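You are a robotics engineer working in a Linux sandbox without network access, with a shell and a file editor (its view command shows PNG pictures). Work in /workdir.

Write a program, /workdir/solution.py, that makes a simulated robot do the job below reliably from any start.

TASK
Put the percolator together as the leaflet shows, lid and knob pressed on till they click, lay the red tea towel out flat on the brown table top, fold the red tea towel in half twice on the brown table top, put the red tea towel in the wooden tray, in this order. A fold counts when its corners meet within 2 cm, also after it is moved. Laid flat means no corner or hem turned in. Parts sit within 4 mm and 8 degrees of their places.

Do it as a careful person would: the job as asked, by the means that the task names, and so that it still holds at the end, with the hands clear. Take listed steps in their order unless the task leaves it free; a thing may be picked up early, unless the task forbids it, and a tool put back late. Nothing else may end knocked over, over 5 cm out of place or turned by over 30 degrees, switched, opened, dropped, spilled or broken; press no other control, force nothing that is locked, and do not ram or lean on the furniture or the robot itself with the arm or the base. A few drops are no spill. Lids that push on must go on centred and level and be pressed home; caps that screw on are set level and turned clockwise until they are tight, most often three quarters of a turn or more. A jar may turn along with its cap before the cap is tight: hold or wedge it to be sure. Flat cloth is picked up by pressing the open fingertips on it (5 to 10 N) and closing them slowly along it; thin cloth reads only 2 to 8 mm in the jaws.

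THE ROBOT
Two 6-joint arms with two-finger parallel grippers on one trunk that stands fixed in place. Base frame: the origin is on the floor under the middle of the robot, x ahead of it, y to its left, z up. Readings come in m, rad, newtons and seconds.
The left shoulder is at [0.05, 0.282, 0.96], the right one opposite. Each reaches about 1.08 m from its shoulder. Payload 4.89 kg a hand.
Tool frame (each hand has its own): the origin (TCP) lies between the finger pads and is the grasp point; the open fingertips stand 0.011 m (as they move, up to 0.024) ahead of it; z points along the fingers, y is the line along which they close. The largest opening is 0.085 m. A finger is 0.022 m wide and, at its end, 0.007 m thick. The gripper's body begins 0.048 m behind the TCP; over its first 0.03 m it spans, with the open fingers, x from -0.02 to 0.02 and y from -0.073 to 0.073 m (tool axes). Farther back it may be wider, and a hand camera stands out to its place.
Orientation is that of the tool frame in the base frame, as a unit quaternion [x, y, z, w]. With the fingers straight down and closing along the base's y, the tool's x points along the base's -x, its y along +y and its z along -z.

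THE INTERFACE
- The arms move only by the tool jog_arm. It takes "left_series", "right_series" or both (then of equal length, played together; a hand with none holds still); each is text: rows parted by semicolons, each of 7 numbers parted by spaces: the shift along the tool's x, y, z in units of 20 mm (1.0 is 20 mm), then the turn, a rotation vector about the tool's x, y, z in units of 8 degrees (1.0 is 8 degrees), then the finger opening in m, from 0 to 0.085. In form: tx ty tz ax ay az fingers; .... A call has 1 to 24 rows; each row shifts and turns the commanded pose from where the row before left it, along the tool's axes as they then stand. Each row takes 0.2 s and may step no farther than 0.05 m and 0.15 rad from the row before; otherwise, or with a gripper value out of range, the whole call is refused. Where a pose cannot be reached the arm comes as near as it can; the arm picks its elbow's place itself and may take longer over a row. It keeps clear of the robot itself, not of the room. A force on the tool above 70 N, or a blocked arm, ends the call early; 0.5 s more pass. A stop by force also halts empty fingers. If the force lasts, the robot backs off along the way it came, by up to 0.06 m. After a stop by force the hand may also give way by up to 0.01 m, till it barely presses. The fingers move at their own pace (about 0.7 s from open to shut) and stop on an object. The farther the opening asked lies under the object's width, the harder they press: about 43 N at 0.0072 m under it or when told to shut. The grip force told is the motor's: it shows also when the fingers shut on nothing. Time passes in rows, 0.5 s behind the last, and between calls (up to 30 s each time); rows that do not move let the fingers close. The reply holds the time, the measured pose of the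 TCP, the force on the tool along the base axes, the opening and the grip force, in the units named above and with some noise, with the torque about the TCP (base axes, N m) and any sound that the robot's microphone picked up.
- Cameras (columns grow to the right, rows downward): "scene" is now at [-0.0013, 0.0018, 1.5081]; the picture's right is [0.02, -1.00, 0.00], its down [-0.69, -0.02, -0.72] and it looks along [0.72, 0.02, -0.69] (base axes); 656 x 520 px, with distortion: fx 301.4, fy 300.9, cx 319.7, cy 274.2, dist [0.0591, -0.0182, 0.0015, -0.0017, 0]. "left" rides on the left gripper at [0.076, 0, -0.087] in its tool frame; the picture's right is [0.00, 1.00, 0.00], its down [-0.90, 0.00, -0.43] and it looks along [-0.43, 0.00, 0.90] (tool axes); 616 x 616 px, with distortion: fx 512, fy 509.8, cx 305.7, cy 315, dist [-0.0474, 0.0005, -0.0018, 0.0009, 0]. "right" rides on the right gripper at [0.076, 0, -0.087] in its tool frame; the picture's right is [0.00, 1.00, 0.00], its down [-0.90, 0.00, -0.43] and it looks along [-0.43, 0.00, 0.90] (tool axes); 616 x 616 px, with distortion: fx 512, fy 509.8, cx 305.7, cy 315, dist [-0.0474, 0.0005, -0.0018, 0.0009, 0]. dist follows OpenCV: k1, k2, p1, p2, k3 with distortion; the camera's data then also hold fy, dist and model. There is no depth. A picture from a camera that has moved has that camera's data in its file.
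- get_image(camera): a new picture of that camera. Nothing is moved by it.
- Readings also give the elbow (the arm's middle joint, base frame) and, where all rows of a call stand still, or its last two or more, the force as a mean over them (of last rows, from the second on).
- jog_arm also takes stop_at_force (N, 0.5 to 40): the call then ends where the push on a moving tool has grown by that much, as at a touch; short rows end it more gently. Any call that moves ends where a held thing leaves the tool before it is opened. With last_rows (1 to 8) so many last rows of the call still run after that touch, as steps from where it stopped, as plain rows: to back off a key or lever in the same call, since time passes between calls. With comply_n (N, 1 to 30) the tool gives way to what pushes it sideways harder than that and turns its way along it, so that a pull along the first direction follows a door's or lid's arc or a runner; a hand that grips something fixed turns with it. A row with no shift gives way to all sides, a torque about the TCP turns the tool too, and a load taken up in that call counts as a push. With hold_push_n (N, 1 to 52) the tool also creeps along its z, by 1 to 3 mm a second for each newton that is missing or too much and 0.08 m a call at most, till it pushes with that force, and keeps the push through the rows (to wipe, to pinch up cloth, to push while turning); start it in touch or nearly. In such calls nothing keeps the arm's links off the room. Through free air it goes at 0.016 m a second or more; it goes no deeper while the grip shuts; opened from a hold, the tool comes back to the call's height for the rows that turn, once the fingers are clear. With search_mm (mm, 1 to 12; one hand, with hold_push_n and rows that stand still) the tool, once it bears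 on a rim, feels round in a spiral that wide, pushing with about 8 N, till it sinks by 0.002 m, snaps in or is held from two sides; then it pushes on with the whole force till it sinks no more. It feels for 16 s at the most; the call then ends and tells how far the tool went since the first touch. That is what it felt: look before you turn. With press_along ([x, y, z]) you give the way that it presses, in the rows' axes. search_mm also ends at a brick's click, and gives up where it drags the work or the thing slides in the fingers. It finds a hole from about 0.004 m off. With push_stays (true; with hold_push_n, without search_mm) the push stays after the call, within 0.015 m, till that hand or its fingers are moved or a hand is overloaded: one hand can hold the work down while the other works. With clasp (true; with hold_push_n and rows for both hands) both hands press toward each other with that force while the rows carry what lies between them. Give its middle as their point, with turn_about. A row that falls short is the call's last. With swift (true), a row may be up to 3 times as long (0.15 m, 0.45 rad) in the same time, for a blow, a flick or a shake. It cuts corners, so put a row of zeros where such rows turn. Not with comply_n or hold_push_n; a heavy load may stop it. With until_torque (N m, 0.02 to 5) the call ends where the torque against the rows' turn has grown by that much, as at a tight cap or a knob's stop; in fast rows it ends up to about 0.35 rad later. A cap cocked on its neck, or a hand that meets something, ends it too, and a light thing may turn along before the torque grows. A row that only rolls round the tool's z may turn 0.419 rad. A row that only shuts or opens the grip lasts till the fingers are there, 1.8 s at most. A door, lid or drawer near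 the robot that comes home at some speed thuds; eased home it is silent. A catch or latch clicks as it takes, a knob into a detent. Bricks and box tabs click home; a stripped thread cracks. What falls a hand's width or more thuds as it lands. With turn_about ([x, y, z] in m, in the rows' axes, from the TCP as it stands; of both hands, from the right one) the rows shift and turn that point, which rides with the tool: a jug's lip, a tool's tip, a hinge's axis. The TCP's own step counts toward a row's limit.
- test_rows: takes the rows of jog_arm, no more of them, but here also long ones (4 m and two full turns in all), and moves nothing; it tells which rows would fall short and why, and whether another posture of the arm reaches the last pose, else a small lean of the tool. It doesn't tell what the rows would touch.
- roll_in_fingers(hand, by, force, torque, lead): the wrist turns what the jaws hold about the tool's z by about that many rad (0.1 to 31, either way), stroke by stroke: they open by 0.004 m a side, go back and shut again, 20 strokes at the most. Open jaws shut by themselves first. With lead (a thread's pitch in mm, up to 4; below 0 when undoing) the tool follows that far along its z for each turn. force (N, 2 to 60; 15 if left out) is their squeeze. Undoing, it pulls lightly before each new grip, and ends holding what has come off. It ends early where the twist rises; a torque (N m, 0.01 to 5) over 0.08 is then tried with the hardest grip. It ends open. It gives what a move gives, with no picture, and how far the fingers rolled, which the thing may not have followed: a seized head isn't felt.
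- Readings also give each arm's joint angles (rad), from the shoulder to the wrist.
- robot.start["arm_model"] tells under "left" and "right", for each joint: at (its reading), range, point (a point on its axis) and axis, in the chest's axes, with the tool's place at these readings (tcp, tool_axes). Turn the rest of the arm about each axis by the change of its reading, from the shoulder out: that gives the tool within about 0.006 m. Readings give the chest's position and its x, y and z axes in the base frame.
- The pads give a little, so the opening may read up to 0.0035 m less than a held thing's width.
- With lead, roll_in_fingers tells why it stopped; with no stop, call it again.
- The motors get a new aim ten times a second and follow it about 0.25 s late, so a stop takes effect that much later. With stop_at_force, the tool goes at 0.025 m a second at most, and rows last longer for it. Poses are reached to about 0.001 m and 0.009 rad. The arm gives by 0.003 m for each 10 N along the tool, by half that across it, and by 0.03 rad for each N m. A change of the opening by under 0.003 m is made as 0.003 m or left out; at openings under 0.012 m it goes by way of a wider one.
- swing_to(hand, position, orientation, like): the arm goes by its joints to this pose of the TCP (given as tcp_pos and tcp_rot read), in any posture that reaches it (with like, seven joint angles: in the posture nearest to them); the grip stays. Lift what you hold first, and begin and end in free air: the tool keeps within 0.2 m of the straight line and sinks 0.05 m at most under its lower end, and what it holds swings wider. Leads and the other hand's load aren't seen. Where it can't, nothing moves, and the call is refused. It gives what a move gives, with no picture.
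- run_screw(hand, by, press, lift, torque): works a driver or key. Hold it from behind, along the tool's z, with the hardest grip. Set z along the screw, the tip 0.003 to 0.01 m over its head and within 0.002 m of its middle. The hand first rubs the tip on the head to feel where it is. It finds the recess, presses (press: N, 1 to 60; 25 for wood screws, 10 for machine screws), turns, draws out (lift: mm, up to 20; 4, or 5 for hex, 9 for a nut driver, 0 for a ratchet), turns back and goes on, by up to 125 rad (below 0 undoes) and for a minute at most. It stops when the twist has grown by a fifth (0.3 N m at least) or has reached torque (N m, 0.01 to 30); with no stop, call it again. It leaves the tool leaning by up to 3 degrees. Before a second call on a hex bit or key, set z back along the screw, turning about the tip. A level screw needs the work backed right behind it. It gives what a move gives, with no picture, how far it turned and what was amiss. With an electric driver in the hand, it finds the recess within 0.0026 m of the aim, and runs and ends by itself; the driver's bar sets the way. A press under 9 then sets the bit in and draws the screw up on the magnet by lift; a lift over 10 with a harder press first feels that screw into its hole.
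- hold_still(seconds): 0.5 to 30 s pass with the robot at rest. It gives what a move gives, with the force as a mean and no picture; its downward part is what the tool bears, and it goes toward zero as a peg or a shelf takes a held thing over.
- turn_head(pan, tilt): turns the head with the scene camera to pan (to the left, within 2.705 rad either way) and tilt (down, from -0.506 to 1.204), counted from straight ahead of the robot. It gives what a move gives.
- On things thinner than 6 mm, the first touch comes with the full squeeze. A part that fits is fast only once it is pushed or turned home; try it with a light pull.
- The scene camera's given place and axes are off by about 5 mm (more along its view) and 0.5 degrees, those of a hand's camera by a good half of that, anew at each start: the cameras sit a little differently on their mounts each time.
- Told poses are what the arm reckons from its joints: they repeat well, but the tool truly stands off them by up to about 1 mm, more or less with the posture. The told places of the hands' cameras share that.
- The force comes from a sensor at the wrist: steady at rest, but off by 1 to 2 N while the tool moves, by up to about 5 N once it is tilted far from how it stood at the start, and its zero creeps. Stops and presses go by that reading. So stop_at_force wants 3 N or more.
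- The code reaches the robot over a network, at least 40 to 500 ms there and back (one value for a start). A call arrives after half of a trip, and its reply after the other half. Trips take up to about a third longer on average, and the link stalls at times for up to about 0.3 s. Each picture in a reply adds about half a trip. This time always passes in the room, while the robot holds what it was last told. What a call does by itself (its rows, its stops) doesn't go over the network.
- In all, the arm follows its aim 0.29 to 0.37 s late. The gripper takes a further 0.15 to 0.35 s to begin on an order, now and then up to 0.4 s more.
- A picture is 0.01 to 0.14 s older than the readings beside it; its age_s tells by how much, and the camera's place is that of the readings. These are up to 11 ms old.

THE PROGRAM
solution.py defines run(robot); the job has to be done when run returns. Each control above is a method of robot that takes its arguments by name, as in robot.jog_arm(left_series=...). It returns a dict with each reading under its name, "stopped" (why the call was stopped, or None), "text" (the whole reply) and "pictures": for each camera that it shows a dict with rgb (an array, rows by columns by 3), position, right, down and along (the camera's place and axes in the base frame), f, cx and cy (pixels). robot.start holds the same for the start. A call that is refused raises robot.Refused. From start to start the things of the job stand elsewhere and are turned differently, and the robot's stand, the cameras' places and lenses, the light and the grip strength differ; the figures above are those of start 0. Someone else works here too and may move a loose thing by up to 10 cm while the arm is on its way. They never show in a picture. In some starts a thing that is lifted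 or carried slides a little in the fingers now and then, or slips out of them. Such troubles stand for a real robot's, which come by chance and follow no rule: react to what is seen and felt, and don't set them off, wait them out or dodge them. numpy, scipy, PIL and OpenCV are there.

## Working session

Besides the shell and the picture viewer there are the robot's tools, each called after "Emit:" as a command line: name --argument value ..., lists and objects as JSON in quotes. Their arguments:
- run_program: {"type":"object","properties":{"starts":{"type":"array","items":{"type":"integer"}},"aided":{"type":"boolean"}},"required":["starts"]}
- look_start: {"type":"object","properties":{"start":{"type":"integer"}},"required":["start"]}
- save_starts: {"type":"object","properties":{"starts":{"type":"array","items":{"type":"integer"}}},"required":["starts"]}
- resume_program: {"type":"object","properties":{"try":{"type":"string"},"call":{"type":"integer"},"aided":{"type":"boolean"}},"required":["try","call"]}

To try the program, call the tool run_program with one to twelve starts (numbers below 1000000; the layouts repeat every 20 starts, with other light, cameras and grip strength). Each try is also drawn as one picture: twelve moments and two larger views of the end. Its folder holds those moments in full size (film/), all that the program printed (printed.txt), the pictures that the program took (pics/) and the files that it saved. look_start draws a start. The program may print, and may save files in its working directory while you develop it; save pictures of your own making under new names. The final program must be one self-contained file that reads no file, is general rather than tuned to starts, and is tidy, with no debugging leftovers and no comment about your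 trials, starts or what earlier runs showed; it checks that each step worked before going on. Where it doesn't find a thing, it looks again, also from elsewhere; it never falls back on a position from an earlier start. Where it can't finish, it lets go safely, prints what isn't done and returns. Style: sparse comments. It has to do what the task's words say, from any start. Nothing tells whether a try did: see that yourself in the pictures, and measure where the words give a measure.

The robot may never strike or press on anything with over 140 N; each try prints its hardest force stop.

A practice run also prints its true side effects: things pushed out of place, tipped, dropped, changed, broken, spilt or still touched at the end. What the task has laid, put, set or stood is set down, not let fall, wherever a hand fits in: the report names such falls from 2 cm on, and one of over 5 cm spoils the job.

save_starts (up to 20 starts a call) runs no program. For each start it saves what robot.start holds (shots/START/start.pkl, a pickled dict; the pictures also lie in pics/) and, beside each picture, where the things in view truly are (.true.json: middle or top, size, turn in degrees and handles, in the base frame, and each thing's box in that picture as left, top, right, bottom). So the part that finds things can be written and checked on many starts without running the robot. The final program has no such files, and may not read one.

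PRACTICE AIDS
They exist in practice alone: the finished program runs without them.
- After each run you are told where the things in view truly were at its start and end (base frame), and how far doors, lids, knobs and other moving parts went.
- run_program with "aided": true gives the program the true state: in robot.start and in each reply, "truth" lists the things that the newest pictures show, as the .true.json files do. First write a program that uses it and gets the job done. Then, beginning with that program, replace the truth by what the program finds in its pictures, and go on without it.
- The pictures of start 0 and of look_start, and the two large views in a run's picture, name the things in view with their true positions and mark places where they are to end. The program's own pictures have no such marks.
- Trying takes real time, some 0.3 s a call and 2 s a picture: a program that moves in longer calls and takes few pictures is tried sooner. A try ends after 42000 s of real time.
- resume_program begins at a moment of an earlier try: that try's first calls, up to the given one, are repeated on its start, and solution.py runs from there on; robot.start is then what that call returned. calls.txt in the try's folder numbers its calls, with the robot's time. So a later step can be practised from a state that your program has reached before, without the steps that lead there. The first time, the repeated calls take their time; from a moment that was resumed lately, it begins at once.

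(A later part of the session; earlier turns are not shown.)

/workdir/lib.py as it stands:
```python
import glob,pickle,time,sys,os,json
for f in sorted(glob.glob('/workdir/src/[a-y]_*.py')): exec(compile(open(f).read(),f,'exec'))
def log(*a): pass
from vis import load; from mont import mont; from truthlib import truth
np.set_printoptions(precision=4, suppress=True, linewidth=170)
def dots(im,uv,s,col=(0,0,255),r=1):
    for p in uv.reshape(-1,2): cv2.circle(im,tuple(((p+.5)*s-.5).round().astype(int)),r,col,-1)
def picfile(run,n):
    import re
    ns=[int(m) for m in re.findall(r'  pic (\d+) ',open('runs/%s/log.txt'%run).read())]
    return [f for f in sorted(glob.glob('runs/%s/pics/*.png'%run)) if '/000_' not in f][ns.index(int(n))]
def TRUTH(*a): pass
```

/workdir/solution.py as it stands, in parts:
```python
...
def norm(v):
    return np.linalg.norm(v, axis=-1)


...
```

```bash
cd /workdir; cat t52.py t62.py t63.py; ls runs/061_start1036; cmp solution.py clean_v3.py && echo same
python3 - <<'E'
import numpy as np, itertools
C={1036:[[0.774, 0.387, 0.745], [0.776, 0.386, 0.753], [0.775, 0.391, 0.747], [0.774, 0.385, 0.747]],
1037:[[0.731, 0.485, 0.746], [0.729, 0.476, 0.752], [0.731, 0.48, 0.749], [0.731, 0.483, 0.747]],
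1038:[[0.756, 0.559, 0.747], [0.756, 0.561, 0.748], [0.753, 0.554, 0.757], [0.756, 0.563, 0.745]],
1039:[[0.771, 0.553, 0.75], [0.77, 0.565, 0.746], [0.772, 0.564, 0.747], [0.77, 0.559, 0.749]],
1040:[[0.738, 0.525, 0.748], [0.739, 0.528, 0.751], [0.738, 0.523, 0.756], [0.739, 0.524, 0.745]],
1041:[[0.828, 0.556, 0.751], [0.824, 0.557, 0.749], [0.826, 0.555, 0.745], [0.827, 0.551, 0.752]],
1042:[[0.78, 0.56, 0.751], [0.784, 0.566, 0.745], [0.784, 0.569, 0.747], [0.783, 0.566, 0.749]],
1043:[[0.789, 0.434, 0.752], [0.783, 0.43, 0.746], [0.785, 0.434, 0.746], [0.786, 0.438, 0.747]],
1044:[[0.839, 0.514, 0.747], [0.844, 0.514, 0.752], [0.84, 0.51, 0.754], [0.838, 0.515, 0.745]],
1045:[[0.734, 0.442, 0.754], [0.729, 0.43, 0.745], [0.726, 0.442, 0.745], [0.729, 0.438, 0.747]],
1046:[[0.866, 0.605, 0.748], [0.868, 0.609, 0.747], [0.869, 0.611, 0.745], [0.862, 0.601, 0.751]],
1047:[[0.797, 0.547, 0.747], [0.8, 0.548, 0.749], [0.797, 0.543, 0.751], [0.798, 0.547, 0.745]]}
for k,c in C.items():
    c=np.array(c); print(k, round(1000*max(np.linalg.norm(a-b) for a,b in itertools.combinations(c,2)),1))
E
```

```text
# last left-hand picture of each run, as a plan round the tray
from lib import *
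ims=[]
for d in sorted(glob.glob('runs/%s_start*'%sys.argv[1])):
    fs=[f for f in sorted(glob.glob(d+'/pics/*_left.png')) if '/000_' not in f]
    if not fs: continue
    v=hand_view(load(fs[-1]),camera_seat(load(d+'/pics/000_left.png')),OPEN)
    s=see_towel([v],0.012); c=s.centre
    xs,ys=np.meshgrid(np.linspace(0.14,-0.14,400),np.linspace(0.14,-0.14,400),indexing='ij')
    uv=v.project(np.dstack([c[0]+xs,c[1]+ys,np.full(xs.shape,TABLE+0.01)])).astype(np.float32)
    im=cv2.remap(v.rgb,uv,None,cv2.INTER_CUBIC)[:,:,::-1].copy(); cv2.putText(im,d[-4:],(5,20),0,0.7,(255,255,255),2); ims.append(im)
while len(ims)%4: ims.append(ims[0]*0)
cv2.imwrite('v/a.png',np.vstack([np.hstack(ims[i:i+4]) for i in range(0,len(ims),4)]))
# last flat state of each clean run
from lib import *
def V(f,run): c=f.split('_')[-1][:-4]; return hand_view(load(f),camera_seat(load('runs/%s/pics/000_%s.png'%(run,c))),OPEN)
ims=[]
for d in sorted(glob.glob('runs/%s_start*'%sys.argv[1])):
    fs=[f for f in sorted(glob.glob(d+'/pics/*.png')) if '/000_' not in f]; run=d[5:]
    for a,b in list(zip(fs,fs[1:]))[::-1]:
        if a.endswith('left.png') and b.endswith('right.png'):
            vs=[V(a,run),V(b,run)]
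            if vs[0].tool_pos[2]<1.1: continue
            s=see_towel(vs)
            if s and share_shown(s)>0.94:
                (p,m),(q,n)=[plan_of(v) for v in vs]; cy=int((s.centre[1]-PLAN_AT[1])*1000)
                im=q.copy(); use=m&((np.arange(1350)>cy)|~n); im[use]=p[use]
                im=im[:370,cy-245:cy+245][::-1,::-1,::-1].copy(); cv2.putText(im,'%s %s %.2f'%(d[-4:],a[-12:-9],share_shown(s)),(5,20),0,0.6,(255,255,255),2); ims.append(im); break
while len(ims)%4: ims.append(ims[0]*0)
cv2.imwrite('v/a.png',np.vstack([np.hstack(ims[i:i+4]) for i in range(0,len(ims),4)]))
# right-hand pictures of the assembly phase of clean runs, one row a run
from lib import *
rows=[]
ds=sorted(glob.glob('runs/%s_start*'%sys.argv[1]))[int(sys.argv[2]):int(sys.argv[3])]
for d in ds:
    fs=[f for f in sorted(glob.glob(d+'/pics/*.png')) if '/000_' not in f]
    n=next((i for i,f in enumerate(fs) if 'right' not in f),len(fs)); fs=fs[:n]; print(d,n)
    ims=[]
    for f in fs:
        im=cv2.resize(cv2.imread(f)[100:560,78:538],(98,98),interpolation=cv2.INTER_AREA); ims.append(im)
    cv2.putText(ims[0],d[-4:],(3,14),0,0.5,(0,255,255),1)
    while len(ims)%20: ims.append(ims[0]*0)
    rows+=[np.hstack(ims[i:i+20]) for i in range(0,len(ims),20)]
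cv2.imwrite('v/a.png',np.vstack(rows))
calls.txt
film
film.png
pics
printed.txt
solution.py
same
1036 8.3
1037 11.0
1038 15.3
1039 12.7
1040 11.1
1041 8.1
1042 10.6
1043 9.4
1044 10.5
1045 15.8
1046 13.6
1047 7.3
```

```bash
cd /workdir; python3 t52.py 061 && cp v/a.png v/tray61.png; python3 t62.py 061 && cp v/a.png v/flat61.png; python3 t63.py 061 0 12 && cp v/a.png v/asm61.png; cat runs/061_start*/printed.txt
```

```text
runs/061_start1036 27
runs/061_start1037 21
runs/061_start1038 35
runs/061_start1039 21
runs/061_start1040 23
runs/061_start1041 31
runs/061_start1042 24
runs/061_start1043 23
runs/061_start1044 23
runs/061_start1045 20
runs/061_start1046 47
runs/061_start1047 20
Done.
Done.
Done.
Done.
Done.
Done.
Done.
Done.
Done.
Done.
Done.
Done.
```

View /workdir/v/tray61.png

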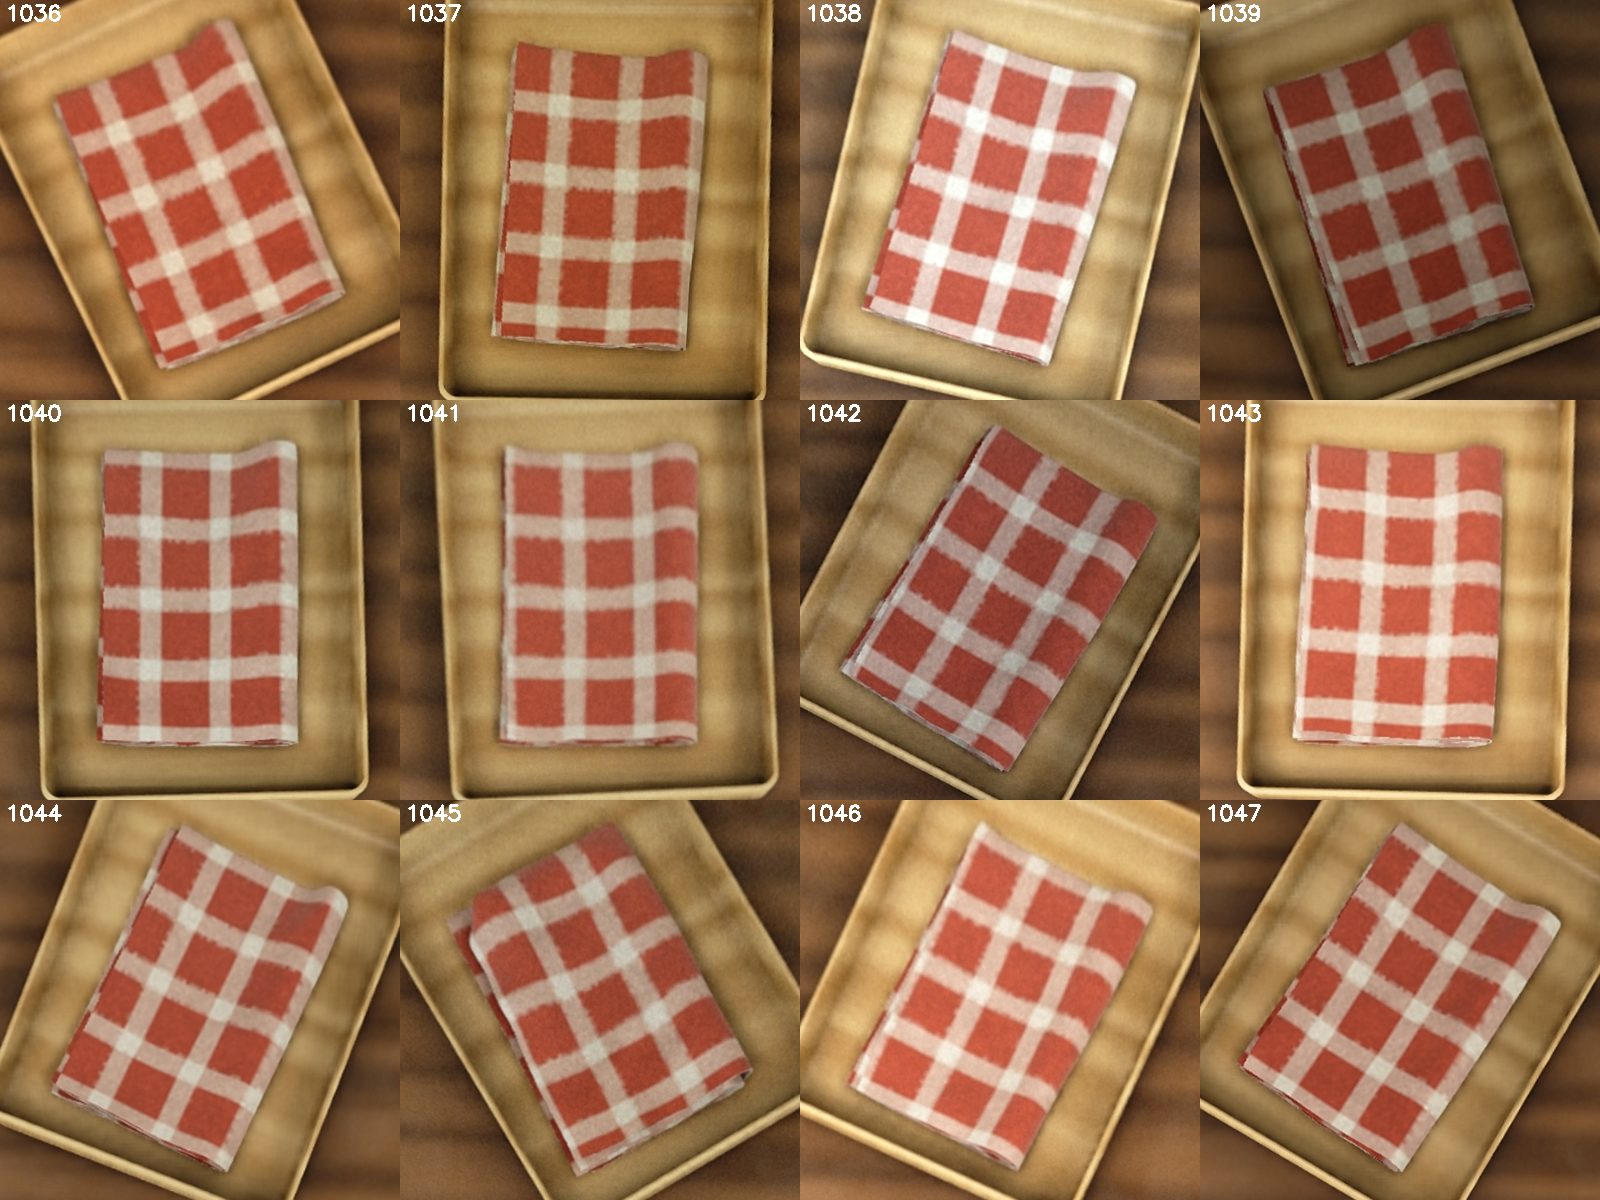

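View /workdir/v/flat61.png

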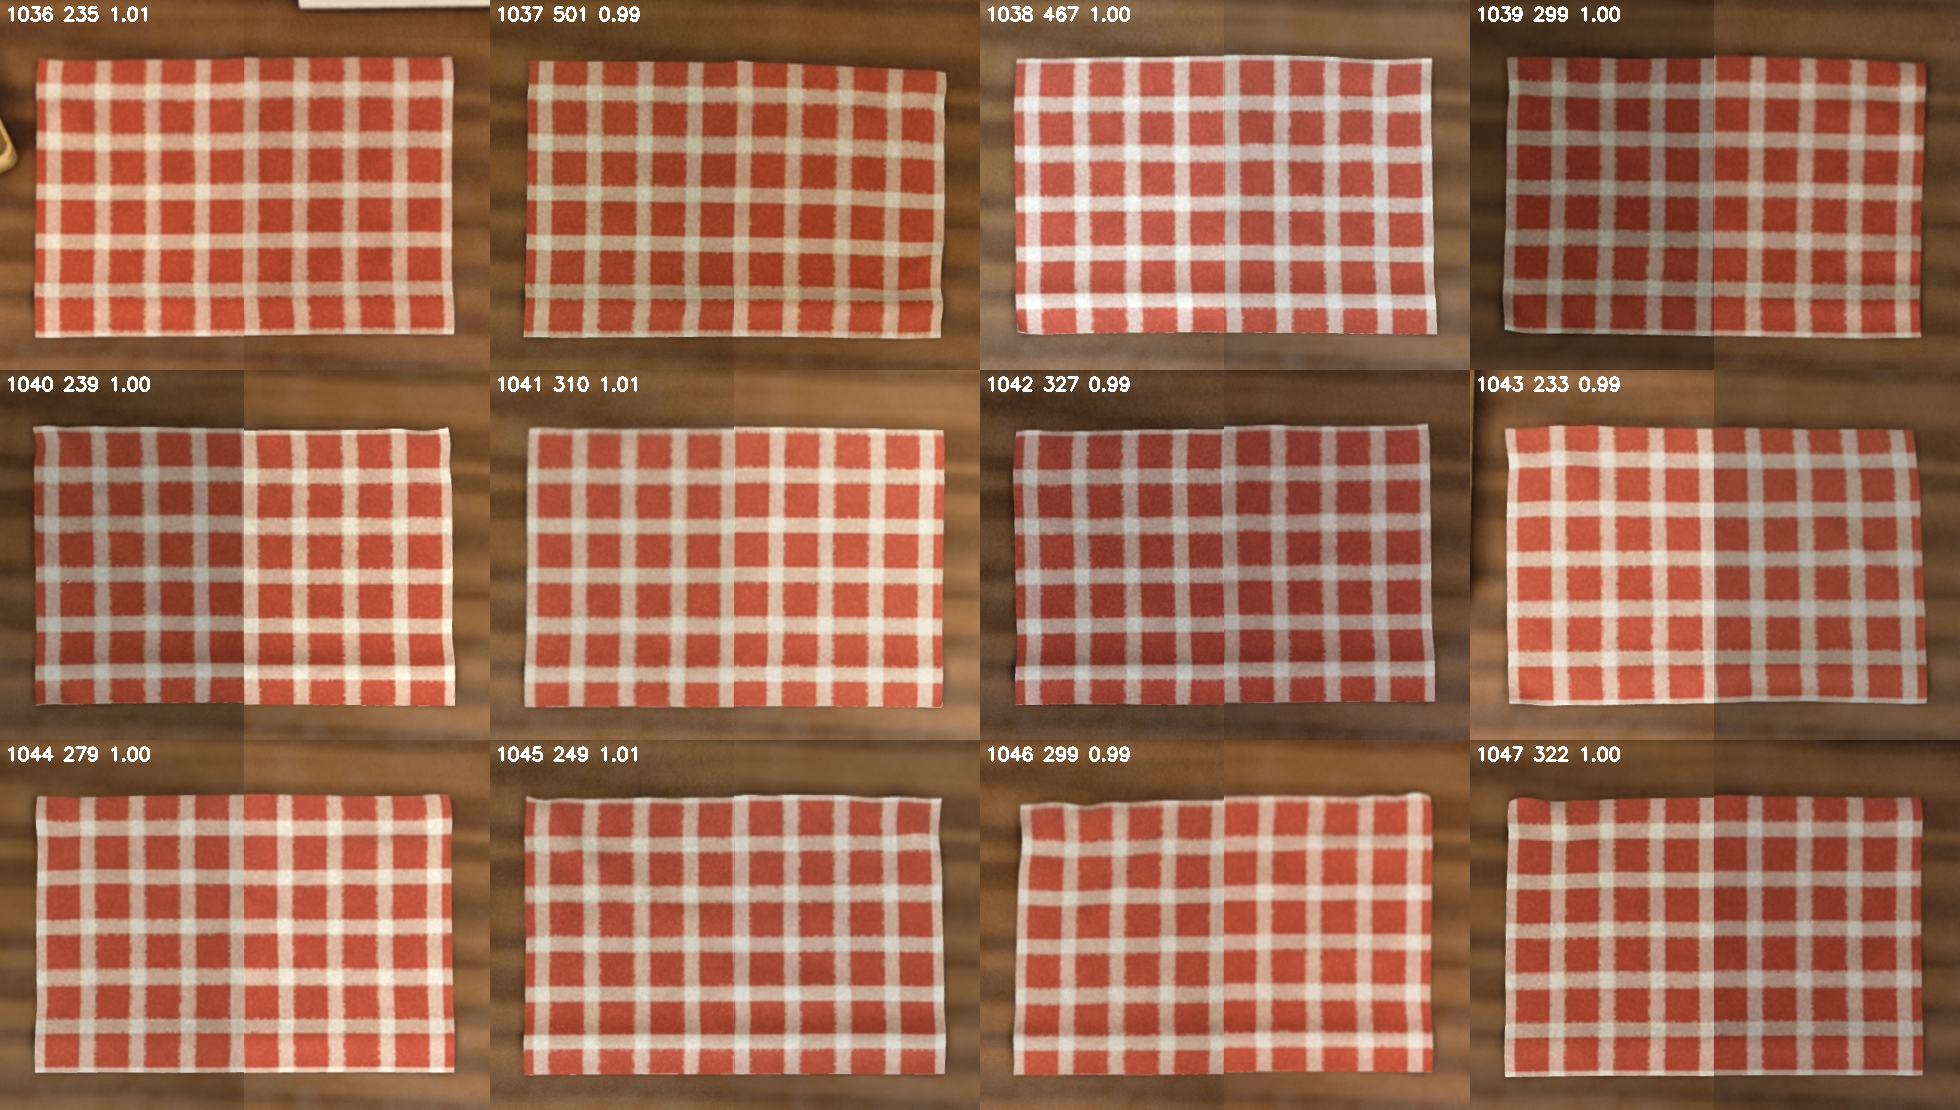

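View /workdir/v/asm61.png

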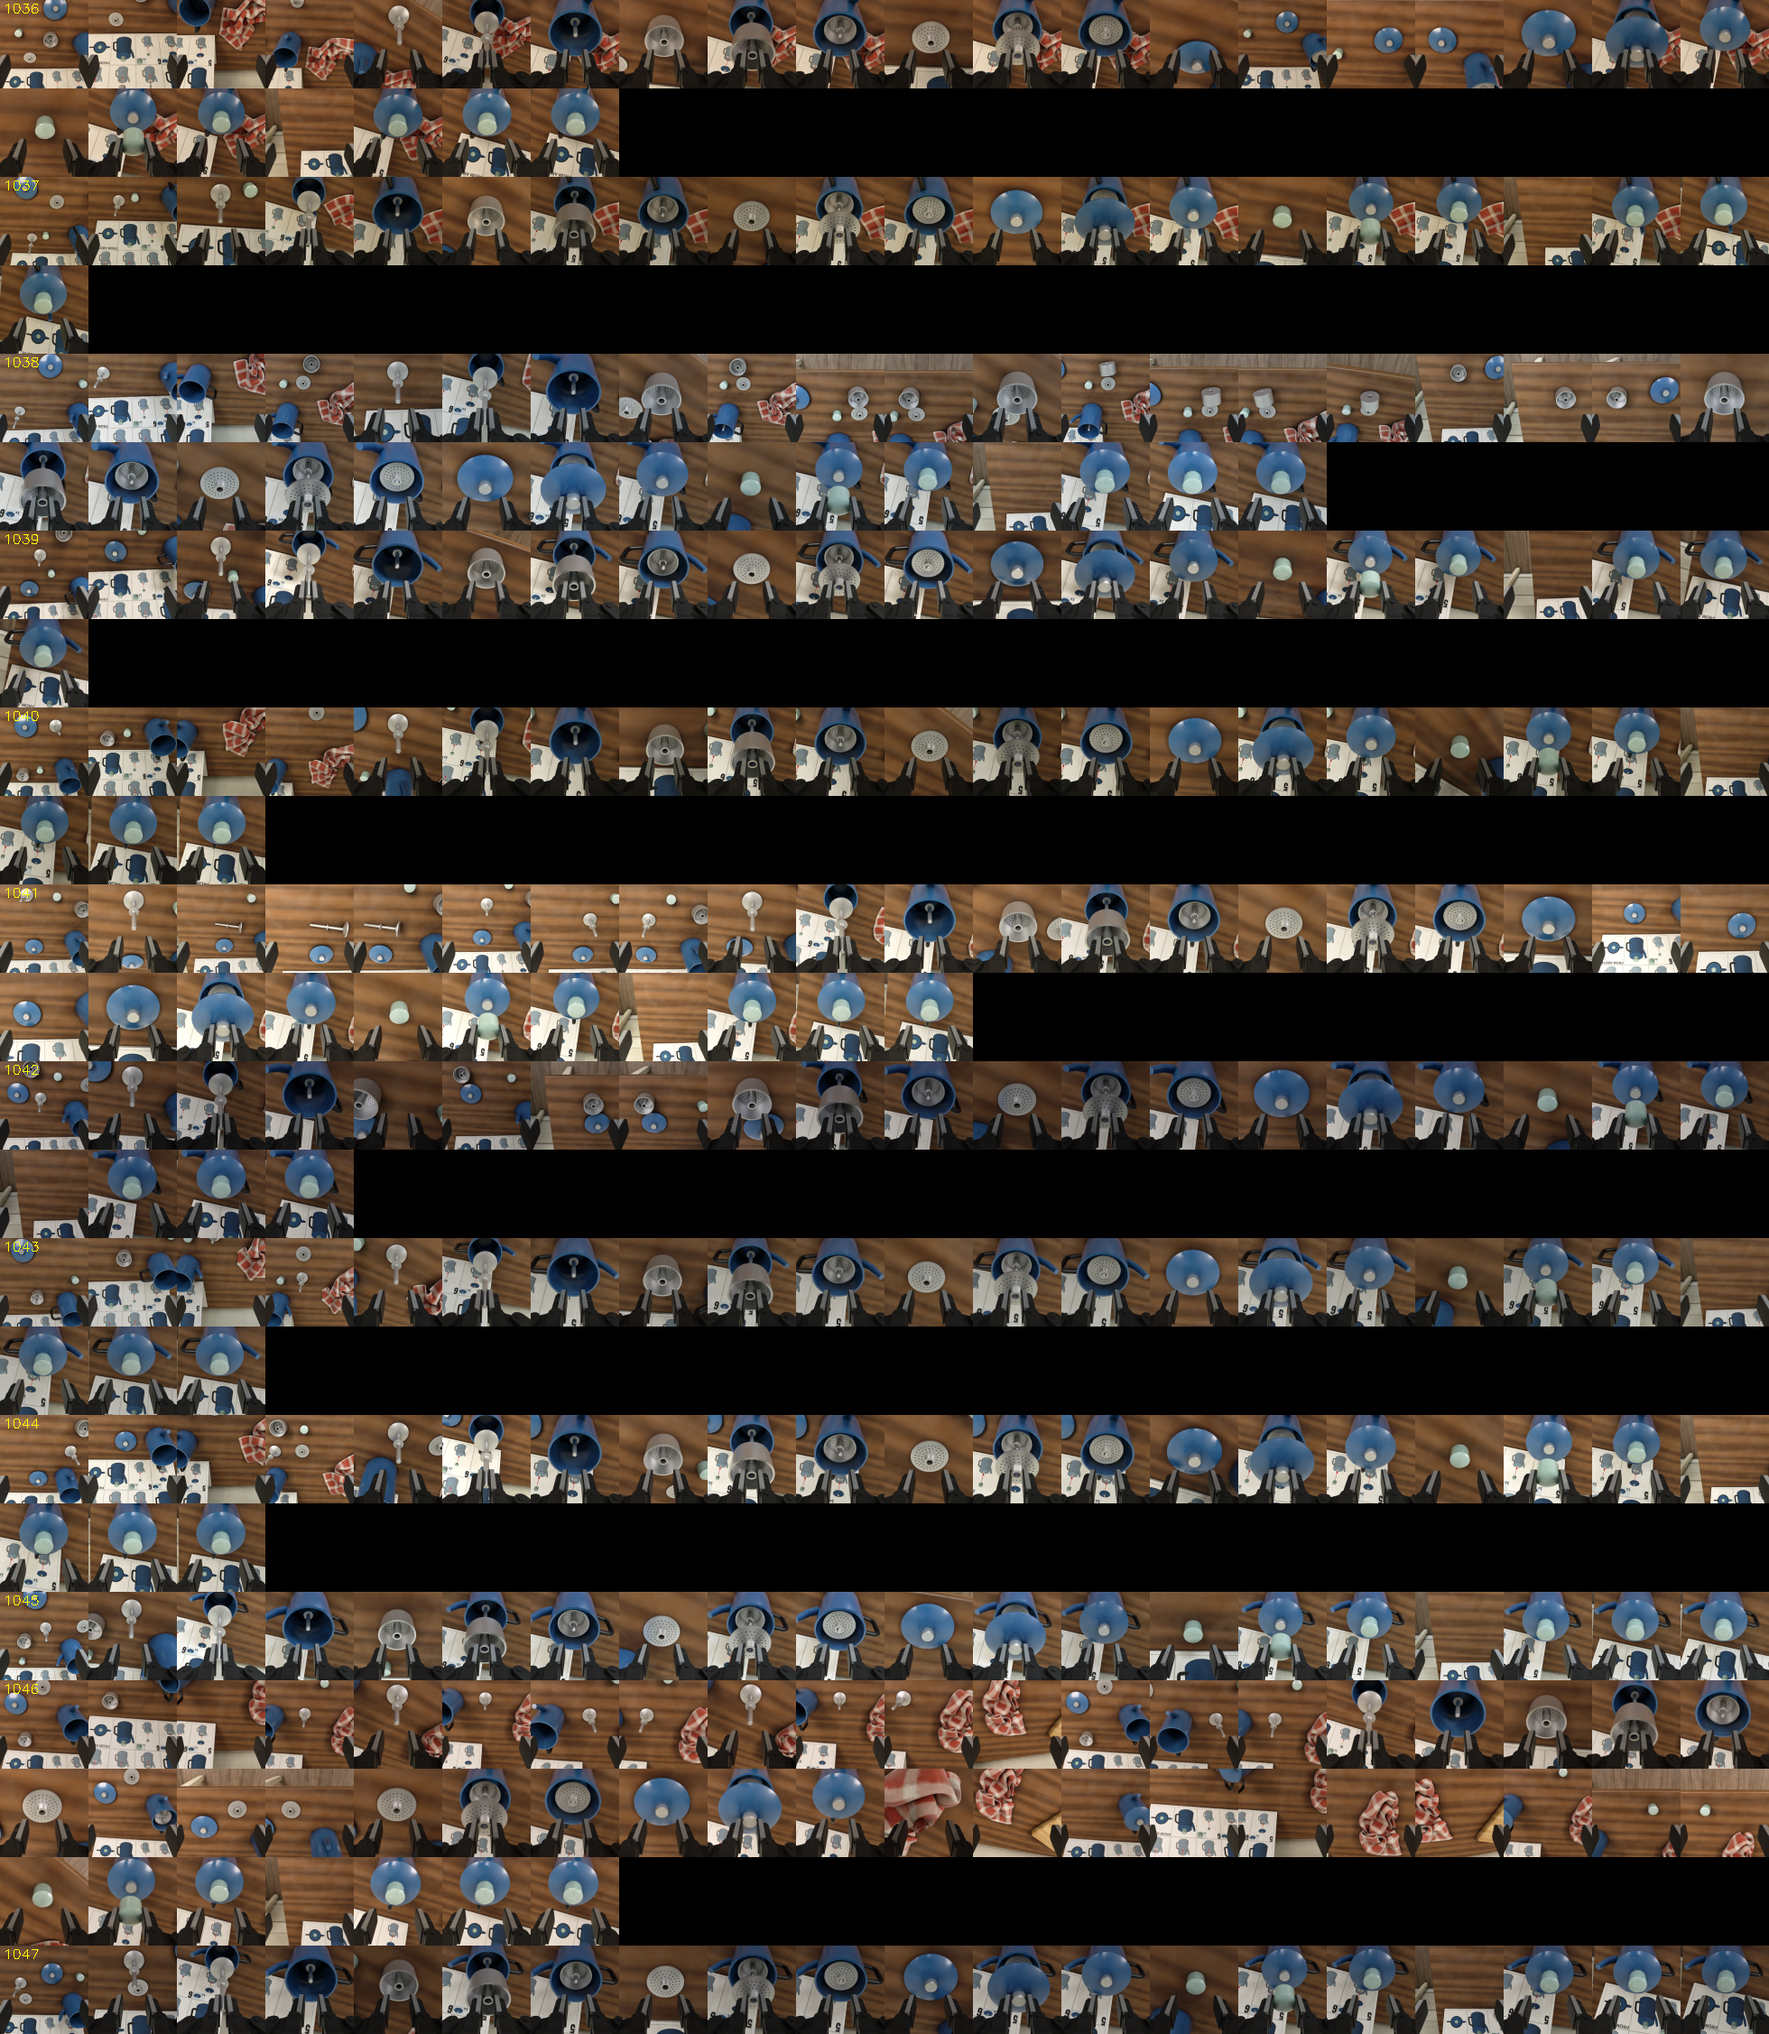

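```bash
cd /workdir; cat t64.py; ls runs/061_start1045/pics/*.png | tail -12; ls runs/061_start1045/film; cat src/h_job.py
```

```text
# for a clean run: plans of all two-hand surveys from the first flat one on, with lifts
from lib import *
run=sys.argv[1]; d='runs/'+run
seat={c:camera_seat(load(d+'/pics/000_%s.png'%c)) for c in('left','right')}
def V(f): return hand_view(load(f),seat[f.split('_')[-1][:-4]],OPEN)
fs=[f for f in sorted(glob.glob(d+'/pics/*.png')) if '/000_' not in f]; ims=[]; i=0; on=len(sys.argv)>2
while i<len(fs)-1:
    a,b=fs[i:i+2]; i+=1
    if not(a.endswith('left.png') and b.endswith('right.png')): continue
    vs=[V(a),V(b)]
    if vs[0].tool_pos[2]<1.1 or vs[1].tool_pos[2]<1.1: continue
    s=see_towel(vs); i+=1
    if not s: continue
    on=on or share_shown(s)>0.94
    if not on: continue
    txt='%s %.2f'%(a[-12:-9],share_shown(s))
    if lies_flat(s):
        txt+=' flat'
        try:
            sl=[V(f) for f in fs[i+1:i+3]]
            if 0.9<sl[0].tool_pos[2]<1.0 and sl[0].R[2,2]>-0.9 or True:
                tips=four_corners(s); left=unit(tips[0].at-tips[1].at)
                print(a[-12:-9],[round(1000*lift_of([vs[k],sl[k]],tip.at,unit((1-2*k)*left+near*left_of(left)))) for k in(0,1) for tip,near in zip(tips[k::2],(1,-1))], [f[-13:] for f in fs[i+1:i+3]], sl[0].tool_pos)
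        except Exception as e: print(e)
    (p,m),(q,n)=[plan_of(v) for v in vs]; cy=int((s.centre[1]-PLAN_AT[1])*1000)
    im=q.copy(); use=m&((np.arange(1350)>cy)|~n); im[use]=p[use]
    im=im[:370,cy-245:cy+245][::-1,::-1,::-1].copy(); cv2.putText(im,txt,(5,20),0,0.6,(255,255,255),2); ims.append(im)
k=4 if len(ims)<=12 else 6
while len(ims)%k: ims.append(ims[0]*0)
im=np.vstack([np.hstack(ims[i:i+k]) for i in range(0,len(ims),k)])
cv2.imwrite('v/a.png',cv2.resize(im,None,fx=4/k,fy=4/k,interpolation=cv2.INTER_AREA))
runs/061_start1045/pics/316_right.png
runs/061_start1045/pics/319_left.png
runs/061_start1045/pics/324_left.png
runs/061_start1045/pics/325_right.png
runs/061_start1045/pics/326_scene.png
runs/061_start1045/pics/328_left.png
runs/061_start1045/pics/337_scene.png
runs/061_start1045/pics/342_scene.png
runs/061_start1045/pics/344_left.png
runs/061_start1045/pics/347_right.png
runs/061_start1045/pics/358_right.png
runs/061_start1045/pics/359_right.png
00_0s.png
01_42s.png
02_65s.png
03_102s.png
04_143s.png
05_183s.png
06_251s.png
07_297s.png
08_379s.png
09_534s.png
10_576s.png
11_642s.png


# Spreading, folding and putting away the towel

AWAY, BACK, LEFT = X[:2], -X[:2], Y[:2]
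PATIENCE = 2000
Corner = namedtuple("Corner", "side at out lift")


def sidelong(y, yaw, camera_side):
    """The pose with the shut fingertips one over the other at the table's edge."""
    R = tool(yaw, 72, -90 * camera_side)
    return at((FRONT - 0.003 - 0.011 * abs(toward(yaw)[1]), y), 0.004) - R[:, 2] * tip_ahead(0), R


class Towel(ClothHands):
    def __init__(self, rig, posts):
        super().__init__(rig, posts)
        self.hem_side, self.doubted, self.depth = {}, [], 0
        self.laid_flat, self.ironed, self.smoothed, self.poor_lays = False, False, False, 0

    def at_corner(self, hand, tip, other):
        """A pinch across that hem of the corner which runs most nearly toward the other place."""
        for hem in sorted(tip.edges, key=lambda edge: edge @ (tip.at - other)):
            inward = left_of(hem) * np.sign(left_of(hem) @ (tip.edges[0] + tip.edges[1]))
            along = 0.02 + 0.04 / np.tan(np.radians(np.clip(tip.angle, 45, 90)))
            pinch = self.aim(hand, tip.at + along * hem + (INSET + SPAN) * inward, SPAN / 2 * inward, (-hem, hem))
            if pinch:
                self.hem_side[hand] = np.sign(pinch.R[:2, 0] @ hem)
                return pinch

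    def worth(self, tip):
        return tip.score - 0.5 * sum(norm(tip.at - place) < 0.06 for place in self.doubted)

    def take(self, pinches, sight):
        if not self.pinch(pinches, sight, 10):
            self.doubted += [p.spot - 2 * p.sweep for hand, p in pinches.items() if hand not in self.holders]
            self.let_go([hand for hand in pinches if len(pinches) == 2 or hand not in self.holders])
            raise Again("the pinch took nothing")

    def trail(self):
        """Hangs the towel from one hand and draws it down to that hand's side, so that the farthest corner trails."""
        hand = self.holders[0]
        lo, hi = self.room(0.85)
        first, last = (max(lo, -0.25), min(hi - 0.01, 0.2))[::hand.side]
        self.fly({})
        rise, top = (hand.leaning(at(xy, height), tool()) for xy, height in (((0.78, (hand.pos[1] + first) / 2), 0.34), ((0.76, first), 0.49)))
        self.carry({hand: [hand.leaning(hand.pos + UP * 0.06, hand.R), rise, top]})
        self.rig.wait()
        SCENE("hung", [hand])
        self.carry({hand: [hand.leaning(at((0.765, first + 0.12 * (last - first)), 0.42), tool()),
                           (at((0.75, last - 0.04 * hand.side), 0.08), tool()), (at((0.745, last), 0.045),)]}, speed=0.15)
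        self.centre, self.doubted, self.laid_flat, self.poor_lays = np.array([0.77, (first + last) / 2]), [], False, 0

    def drag(self, sight):
        """Takes the heap where it lies thick and hangs it out."""
        depth = cv2.distanceTransform(sight.mask.astype(np.uint8), cv2.DIST_L2, 3)
        spots = on_plan(np.argwhere(depth > min(0.6 * depth.max(), 28))[::60, ::-1])
        for spot in sorted(spots, key=lambda p: 0.2 * sum(norm(p - q) < 0.04 for q in self.doubted) - norm(p - sight.centre)):
            for hand in sorted(self.hands, key=lambda h: -h.side * spot[1]):
                p = self.aim(hand, spot, np.zeros(2), [-toward(hand.bearing(spot))], 0.06)
                if p:
                    self.doubted.append(spot)
                    self.fly({hand: (on_tips(spot, p.R, 0.07, p.span), p.R, p.span)})
                    hand.feel(on_tips(spot, p.R, 0, p.span), force=6)
                    hand.grip(0)
                    SHOT("heap", [hand])
                    if hand.width > HOLDS:
                        self.holders = [hand]
                        self.trail()
                    return self.let_go([hand])
        raise Trouble("the towel is out of reach")

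    def hang_wide(self, x, way, run, height, lean):
        """Hangs the towel taut between the hands; gives the ends and the tools' axes for its lay, and its span."""
        lo, hi = self.room()
        middle, gap = min(max(0, lo + 0.2), hi - 0.2), min(norm(self.rig.left.pos - self.rig.right.pos) - 0.01, 0.32)
        upright = {hand: facing((0, -hand.side * self.hem_side[hand])) for hand in self.hands}
        self.hang({hand: np.array([x, middle + hand.side * gap / 2]) for hand in self.hands}, upright, way, run, height, lean)
        gap = self.stretch()
        self.centre, self.ironed, self.smoothed = np.array([0.77, middle]), False, False
        return {hand: np.array([x, middle + hand.side * min(gap, 0.4) / 2]) for hand in self.hands}, upright, gap

    def lay_away(self):
        """Draws the towel up over the table's edge, so that its free corners come to lie flat and near."""
        left, right = self.hands
        ends, upright, gap = self.hang_wide(0.895, AWAY, 0.335, 0.29, 0)
        if gap < 0.25:
            self.let_go(self.holders[:1])
            return self.trail()
        for hand, end in ends.items():
            R = trailing(upright[hand], AWAY, -20)
            while abs(end[1]) > 0.1 and clearance(on_tips(end, R, 0.02), R, 0.035, self.obstacles()) < 0.012:
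                end[1] -= 0.005 * hand.side
        self.sweep(ends, upright, AWAY, [(0.325, 0.12, 10), (0.25, 0.055, 10), (0.045, 0.04, 0), (0, 0.02, -20)])
        mask, redness = cloth_mask(*plan_of(self.rig.scene()))
        covered = mask[on_plan_box((0.69, ends[right][1] + 0.01), (0.83, ends[left][1] - 0.01))].mean()
        upper = on_plan_box((0.75, ends[right][1] + 0.07), (0.88, ends[left][1] - 0.07))
        weave = weave_of(slope_of(redness)[upper][cv2.erode(mask.astype(np.uint8), disk(4))[upper] > 0])
        log("covered", round(covered, 2), np.round(weave, 2), TRUTH("red tea towel"))
        self.doubted, self.laid_flat = [end + AWAY * 0.02 for end in ends.values()], False
        self.poor_lays = self.poor_lays + 1 if covered < 0.4 else 0
        thicker = max(self.hands, key=lambda hand: hand.width)
        if gap < 0.395 and covered > 0.6:
            loose = self.hands
        elif self.poor_lays and thicker.width > 0.0037:
            loose = [thicker]
        elif self.poor_lays > 1:
            loose = self.holders[:1]
        else:
            # Held by a diagonal, it lies double: the hand that stays is the one to which the upper layer's long hem runs.
            loose = [left if weave.imag < 0 else right]
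        self.let_go(loose, AWAY)
        if self.poor_lays > 1:
            self.trail()

    def lay_flat(self):
        ends, upright, _ = self.hang_wide(0.7, BACK, 0.24, 0.26, 30)
        self.sweep(ends, upright, BACK, [(0.22, 0.225, 30), (0.03, 0.045, 0), (0, 0.028, -20)])
        self.sweep(ends, upright, BACK, [(0, 0.004, -20)], 0.05)
        self.stroke_off(ends, upright, BACK)
        self.doubted, self.laid_flat = [end + BACK * 0.045 for end in ends.values()], True

    def take_hem(self, sight):
        """Takes a towel that lies mostly open by the better of its long hems, and lays it anew; False if it can't."""
        tips = four_corners(sight)
        if not tips:
            return False
        near, far = tips[:2], tips[2:]
        if share_shown(sight) > 0.93:
            self.doubted = []
        clean = not self.laid_flat and min(map(self.worth, near)) > -0.15 and norm(near[0].at - near[1].at) > LENGTH - 0.045
        # Laid away by its near hem it is turned over, so that what was tucked under comes to lie on top.
        for pair in (near, far) if clean or self.ironed else sorted((near, far), key=lambda pair: -min(map(self.worth, pair))):
            pinches = {hand: self.at_corner(hand, tip, other.at) for hand, tip, other in zip(self.hands, pair, pair[::-1])}
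            if all(pinches.values()):
                log("== hem", pair is near, clean, [(t.at, round(t.score, 2)) for t in tips])
                self.take(pinches, sight)
                self.lay_flat() if clean and pair is near else self.lay_away()
                return True
        return False

    def iron_corners(self, sight):
        """Strokes out the corners that are turned in, once after each lay; False if there is nothing to stroke."""
        corners = [] if self.ironed else turned_in(sight, self.laid_flat or share_shown(sight) > 0.94)
        for edge, out in corners:
            self.ironed = True
            self.iron(edge, out)
        return bool(corners)

    def raised(self, sight):
        """Looks how high each corner of the spread towel stands."""
        tips, corners = four_corners(sight), []
        left = unit(tips[0].at - tips[1].at)
        tray = np.array([at(corner, height) for corner in corners_of(self.tray, 0.006) for height in (0, 0.036)])
        for hand, steep in [(hand, hand.look()) for hand in self.hands]:
            R = tool(heading(left * hand.side), 22)
            self.fly({hand: (at(sight.centre - 0.02 * hand.side * left, 0.24) - R @ MOUNT_AT, R, OPEN)})
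            views = steep.without(tray), hand.look().without(tray)
            for tip, near in zip(tips[hand.side < 0::2], (1, -1)):
                out = unit(hand.side * left + near * left_of(left))
                corners.append(Corner(hand.side, tip.at, out, lift_of(views, tip.at, out)))
        log("raised", [round(c[3] * 1000, 1) for c in corners], TRUTH("red tea towel"))
        return corners

    def smooth(self, corners, sight):
        """Strokes out the corners that stand up, or lays the towel anew if that was in vain."""
        if self.smoothed:
            return self.take_hem(sight) or self.drag(sight)
        self.smoothed = self.ironed = True
        for corner in corners:
            if corner.lift >= 0.011:
                self.iron(corner.at, corner.out)

    def take_first(self, sight):
        for tip in sorted(sight.tips, key=self.worth, reverse=True):
            for hand in sorted(self.hands, key=lambda h: -h.side * tip.at[1]):
                pinch = self.worth(tip) > -0.1 and self.at_corner(hand, tip, tip.at - Y[:2] * hand.side)
                if pinch:
                    log("== first", tip.at)
                    self.take({hand: pinch}, sight)
                    self.trail()
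                    return True
        return False

    def take_second(self, sight):
        """Takes a corner with the free hand, if it can the one at the other end of the long hem."""
        hand, held = self.free[0], self.holders[0].pos[:2]
        blunt = blunt_tip(sight, LEFT * hand.side + BACK * 1.6 * (held[0] > 0.82))
        tips = [tip for tip in sight.tips + [blunt] if (tip.at - held)[1] * hand.side > 0.2]
        farthest = norm(points_of(sight.mask) - held).max()

        def worth(tip):
            return self.worth(tip) + 0.4 * (0.28 < norm(tip.at - held) < farthest - 0.025) - 0.6 * (norm(tip.at - held) < 0.27)

        for tip in sorted(tips, key=worth, reverse=True):
            pinch = worth(tip) > -0.6 and self.at_corner(hand, tip, held)
            if pinch:
                log("== second", tip.at, round(tip.score, 2), round(norm(tip.at - held), 3), round(farthest, 3))
                self.take({hand: pinch}, sight)
                self.lay_away()
                return True
        return False

    def recover(self):
        """Brings the towel down if a hand holds it in the air."""
        if len(self.holders) == 2:
            self.let_go(self.holders[:1])
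        if self.holders and self.holders[0].pos[2] > TABLE + 0.07:
            self.trail()

    def spread(self):
        """Takes the towel by one corner after another till it lies flat; gives what shows of it then, and the side that lies flatter."""
        while self.rig.reply["time"] < PATIENCE:
            with suppress(Again):
                self.recover()
                sight = self.survey()
                if self.holders:
                    if not self.take_second(sight):
                        self.let_go(self.holders)
                elif lies_flat(sight):
                    corners = self.raised(sight)
                    highest = max(corners, key=lambda corner: corner.lift)
                    if highest.lift < (0.019 if self.smoothed else 0.011):
                        return sight, -highest.side if highest.lift > 0.006 else 1
                    self.smooth(corners, sight)
                elif not (self.iron_corners(sight) or self.take_hem(sight) or self.take_first(sight)):
                    self.drag(sight)
        raise Trouble("the towel does not lie flat")

    def pinch_up(self, pinches, sight):
        if not all(pinches.values()):
            raise Again("the towel is out of reach")
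        for push in (7, 10, 10):
            if self.pinch({hand: p for hand, p in pinches.items() if hand not in self.holders}, sight, push):
                return
        raise Again("the pinch took nothing")

    def lane(self):
        """The y along which the towel is folded."""
        return min(-0.02, self.room(0.9)[1] - 0.17)

    def fold_across(self, sight, under):
        """Lifts the towel by the middles of its long hems and draws the hanging halves up over the table's edge, that side's half under."""
        near, far = midline(sight.mask)
        line, drop = unit(far - near), LENGTH / 2 - SPAN / 2
        self.pinch_up({hand: self.aim(hand, spot, np.zeros(2), [-line], leans=leans) for hand, spot, leans
                       in zip(self.hands[::under], (near + 0.026 * line, far - 0.026 * line), ([25], [0, 10, 20, 25]))}, sight)
        ridge = np.array([FRONT + 0.025 + drop, self.lane() + 0.04 * (under < 0)])
        ends = {hand: ridge + hand.side * LEFT * (norm(far - near) / 2 - 0.026) for hand in self.hands}
        upright = {hand: turn(UP, -90 * under - heading(line)) @ hand.R for hand in self.hands}
        self.hang(ends, upright, AWAY, drop + 0.067, drop + 0.035, 15)
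        self.sweep(ends, upright, AWAY, [(drop + 0.06, 0.08, 25), (drop - 0.02, 0.035, 25), (0.05, 0.018, 15), (0, 0.008, 10)], 0.1)
        self.let_go(self.hands, AWAY, 0.024)
        self.centre = ridge - AWAY * drop / 2

    def steer(self, sight, first, last, push=4):
        """Presses the open fingertips on the towel at one place and yaw, and leads it along to another."""
        hand, (start, yaw), (end, final) = self.rig.left, first, last
        shares = np.r_[[0] * 5, np.linspace(0, 1, 4 + int(max(norm(end - start) / 0.007, abs(final - yaw) / 4))), 1]
        poses = [(start + (end - start) * s, tool(yaw + (final - yaw) * s)) for s in shares]
        with suppress(Again):
            self.come_down({hand: Pinch(start, np.zeros(2), tool(yaw), 0.075, 0)}, sight)
            self.rig.play({hand: [(on_tips(xy, R, 0.007, 0.075), R, 0.075) for xy, R in poses]}, hold_push_n=push)
            SHOT("stroked", [hand])
            hand.shift(UP * 0.05, speed=0.08)
            self.centre = sight.centre + end - start
        return self.survey()

    def swivel(self, sight, way):
        """Turns the folded towel to the left or right till its longer sides point away from the robot."""
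        for _ in range(4):
            shape = oblong(sight.mask)
            angle = way * ((45 - way * heading(shape.along)) % 180 - 45)
            log("swivel?", angle)
            if abs(angle) < 12:
                return sight
            goal = np.array([FRONT + 0.03 + shape.length / 2, self.lane()])
            sight = self.steer(sight, (sight.centre, -angle / 2), (goal, angle / 2), 8)
        raise Again("the towel does not come round")

    def check_fold(self, sight, length, width):
        if not is_folded(sight, length, width):
            raise Again("the fold is not true")
        self.depth = max(norm(np.subtract(*midline(sight.mask))), length)
        return sight

    def tug(self, sight, overhang):
        """Draws the folded towel along till it lies square and stands out over the table's edge; gives what shows of it then."""
        for _ in range(4):
            near, far = midline(sight.mask)
            line = unit(far - near)
            edge, goal = far - self.depth * line, FRONT - overhang
            log("edge?", edge, heading(line))
            if abs(edge[0] - goal) < 0.004 and abs(heading(line)) < 2.5 and abs(edge[1] - self.lane()) < 0.03:
                return sight
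            ahead = max(0.052, FRONT + 0.02 - edge[0]) if goal < edge[0] else self.depth - 0.04
            last = np.array([goal + ahead - 0.002 * (goal < edge[0]), self.lane()])
            sight = self.steer(sight, (edge + ahead * line, heading(line)), (last, 0))
        raise Again("the towel does not come along")

    def take_edge(self, places):
        """Takes all the layers by their faces where they stand out over the table's edge; the lower fingers rise along its front."""
        rows = {}
        for hand, (y, yaw, camera_side) in places.items():
            (pos, R), ahead = sidelong(y, yaw, camera_side), flat3(toward(yaw))
            rows[hand] = [(pos + 0.9 * ahead * (tip_ahead(0) - tip_ahead(w) + 0.15 * w) - UP * 0.07 * w, R, w) for w in np.linspace(OPEN, 0, 10)]
        self.fly({hand: (path[0][0] + [-0.05, 0, 0.06], *path[0][1:]) for hand, path in rows.items()})
        self.rig.glide({hand: [(path[0][0] - X * 0.05,)] for hand, path in rows.items()}, speed=0.1)
        self.rig.glide({hand: [path[0]] for hand, path in rows.items()}, speed=0.025, ease=0, stop_at_force=4)
        SHOT("round", rows)
        self.rig.play(rows)
        self.rig.play({hand: path[-1:] for hand, path in rows.items()})
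        SHOT("gripped", rows)
        self.holders = list(rows)
        if min(hand.width for hand in rows) < HOLDS:
            self.let_go(self.holders, width=0.02)
            raise Again("the edge was missed")

    def fold_over(self, sight):
        """Takes the doubled towel by its near corners, draws it closer, and turns them over onto the far ones."""
        near, far = midline(sight.mask)
        line = unit(far - near)
        left, (middle, half) = left_of(line), span_at(sight.mask, near, line, 0.015)
        self.take_edge({hand: (middle[1] + hand.side * (half - 0.024), heading(line) - 22 * hand.side, hand.side) for hand in self.hands})
        pull = line * (FRONT + 0.032 + self.depth / 2 - far[0])
        self.lead({hand: [(hand.pos + [*pull, 0.014], turn(Y, 12) @ hand.R)] for hand in self.hands}, 0.08)
        SCENE("drawn", self.hands)
        routes = {hand: [] for hand in self.hands}
        for hand in self.hands:
            tips = (hand.pos + hand.R[:, 2] * tip_ahead(0))[:2]
            radius = (far + pull - tips) @ line - self.depth / 2
            for angle in range(15, 181, 15):
                (across, up), share = toward(angle), angle / 180
                R = turn(flat3(left), 95 * toward(angle / 2)[1]) @ hand.R
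                place = at(tips + line * (radius * (1 - across) - 0.026 * share ** 1.5), 0.014 + 0.62 * radius * up + 0.014 * share)
                routes[hand].append((place - R[:, 2] * tip_ahead(0), R))
        self.lead(routes, 0.08)
        self.rig.wait()
        guesses = {hand: middle + far - near + pull + hand.side * half * left for hand in self.hands}
        errors = {hand: corner_near(hand.look(), guess, line, hand.side * left) - guess for hand, guess in guesses.items()}
        log("turned", [(hand.pos, round(hand.width * 1000, 1)) for hand in self.hands], TRUTH("red tea towel"), list(guesses.values()), list(errors.values()))
        aside = left * (errors[self.rig.left] @ left + 0.003)
        self.lead({hand: [(hand.pos + [*(aside + line * (error @ line + 0.022)), -0.012],)] for hand, error in errors.items()}, 0.03)
        self.let_go(self.hands, -line, 0.026)
        self.centre = np.array([FRONT + 0.1, middle[1]])

    def stow(self, sight):
        """Takes the folded towel where its four corners meet, and lays it in the tray along its diagonal."""
        hand, slant = self.rig.left, 33
        middle, half = span_at(sight.mask, midline(sight.mask)[0], AWAY, 0.02)
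        self.take_edge({hand: (middle[1] + half - 0.026, -slant, -1)})
        way = toward(180 - slant)
        hanging = facing(left_of(way))
        self.carry({hand: [(hand.pos + [0.005, 0, 0.04],), (hand.pos + [0.07, -0.04, 0.17], trailing(hanging, way, 55)),
                           (hand.pos + [0.12, -0.06, 0.26], trailing(hanging, way, 35))]}, speed=0.1)
        SCENE("raised", [hand])
        for _ in range(3):
            along = self.tray.along * np.sign(self.tray.along[0])
            way = toward(heading(along) + 180 - slant)
            ends, upright = {hand: self.tray.centre - 0.077 * along + 0.045 * left_of(along)}, {hand: facing(left_of(way))}
            self.hang(ends, upright, way, 0.225, 0.27, 35)
            if not self.tray_has_moved():
                break
        self.sweep(ends, upright, way, [(0.225, 0.22, 35), (0.165, 0.16, 35), (0.075, 0.11, 35)], 0.08)
        SCENE("drawn", [hand])
        self.sweep(ends, upright, way, [(0.025, 0.055, 35), (0, 0.024, 35)], 0.08)
        self.let_go([hand], width=0.016)
        self.centre = self.tray.centre

    def is_stowed(self):
        sight = see_towel([self.find_tray()], 0.012)
        if sight is None:
            return False
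        points = points_of(sight.mask) - self.tray.centre
        reach = np.abs(points @ np.array([self.tray.along, left_of(self.tray.along)]).T).max(0)
        log("stowed?", reach)
        return is_folded(sight, LENGTH / 2, WIDTH / 2, 0.008) and (reach < np.array(TRAY) / 2 + 0.005).all()

    def put_down(self):
        self.recover()
        self.let_go(self.holders)

    def run(self):
        for _ in range(4):
            with suppress(Again):
                self.put_down()
                self.find_tray()
                self.fold_across(*self.spread())
                self.fold_over(self.tug(self.check_fold(self.swivel(self.survey(), -1), WIDTH, LENGTH / 2), 0.024))
                sight = self.tug(self.check_fold(self.swivel(self.survey(), 1), LENGTH / 2, WIDTH / 2), 0.03)
                self.find_tray()
                self.stow(sight)
                if self.is_stowed():
                    return
        raise Trouble("the towel does not lie folded in the tray")
```

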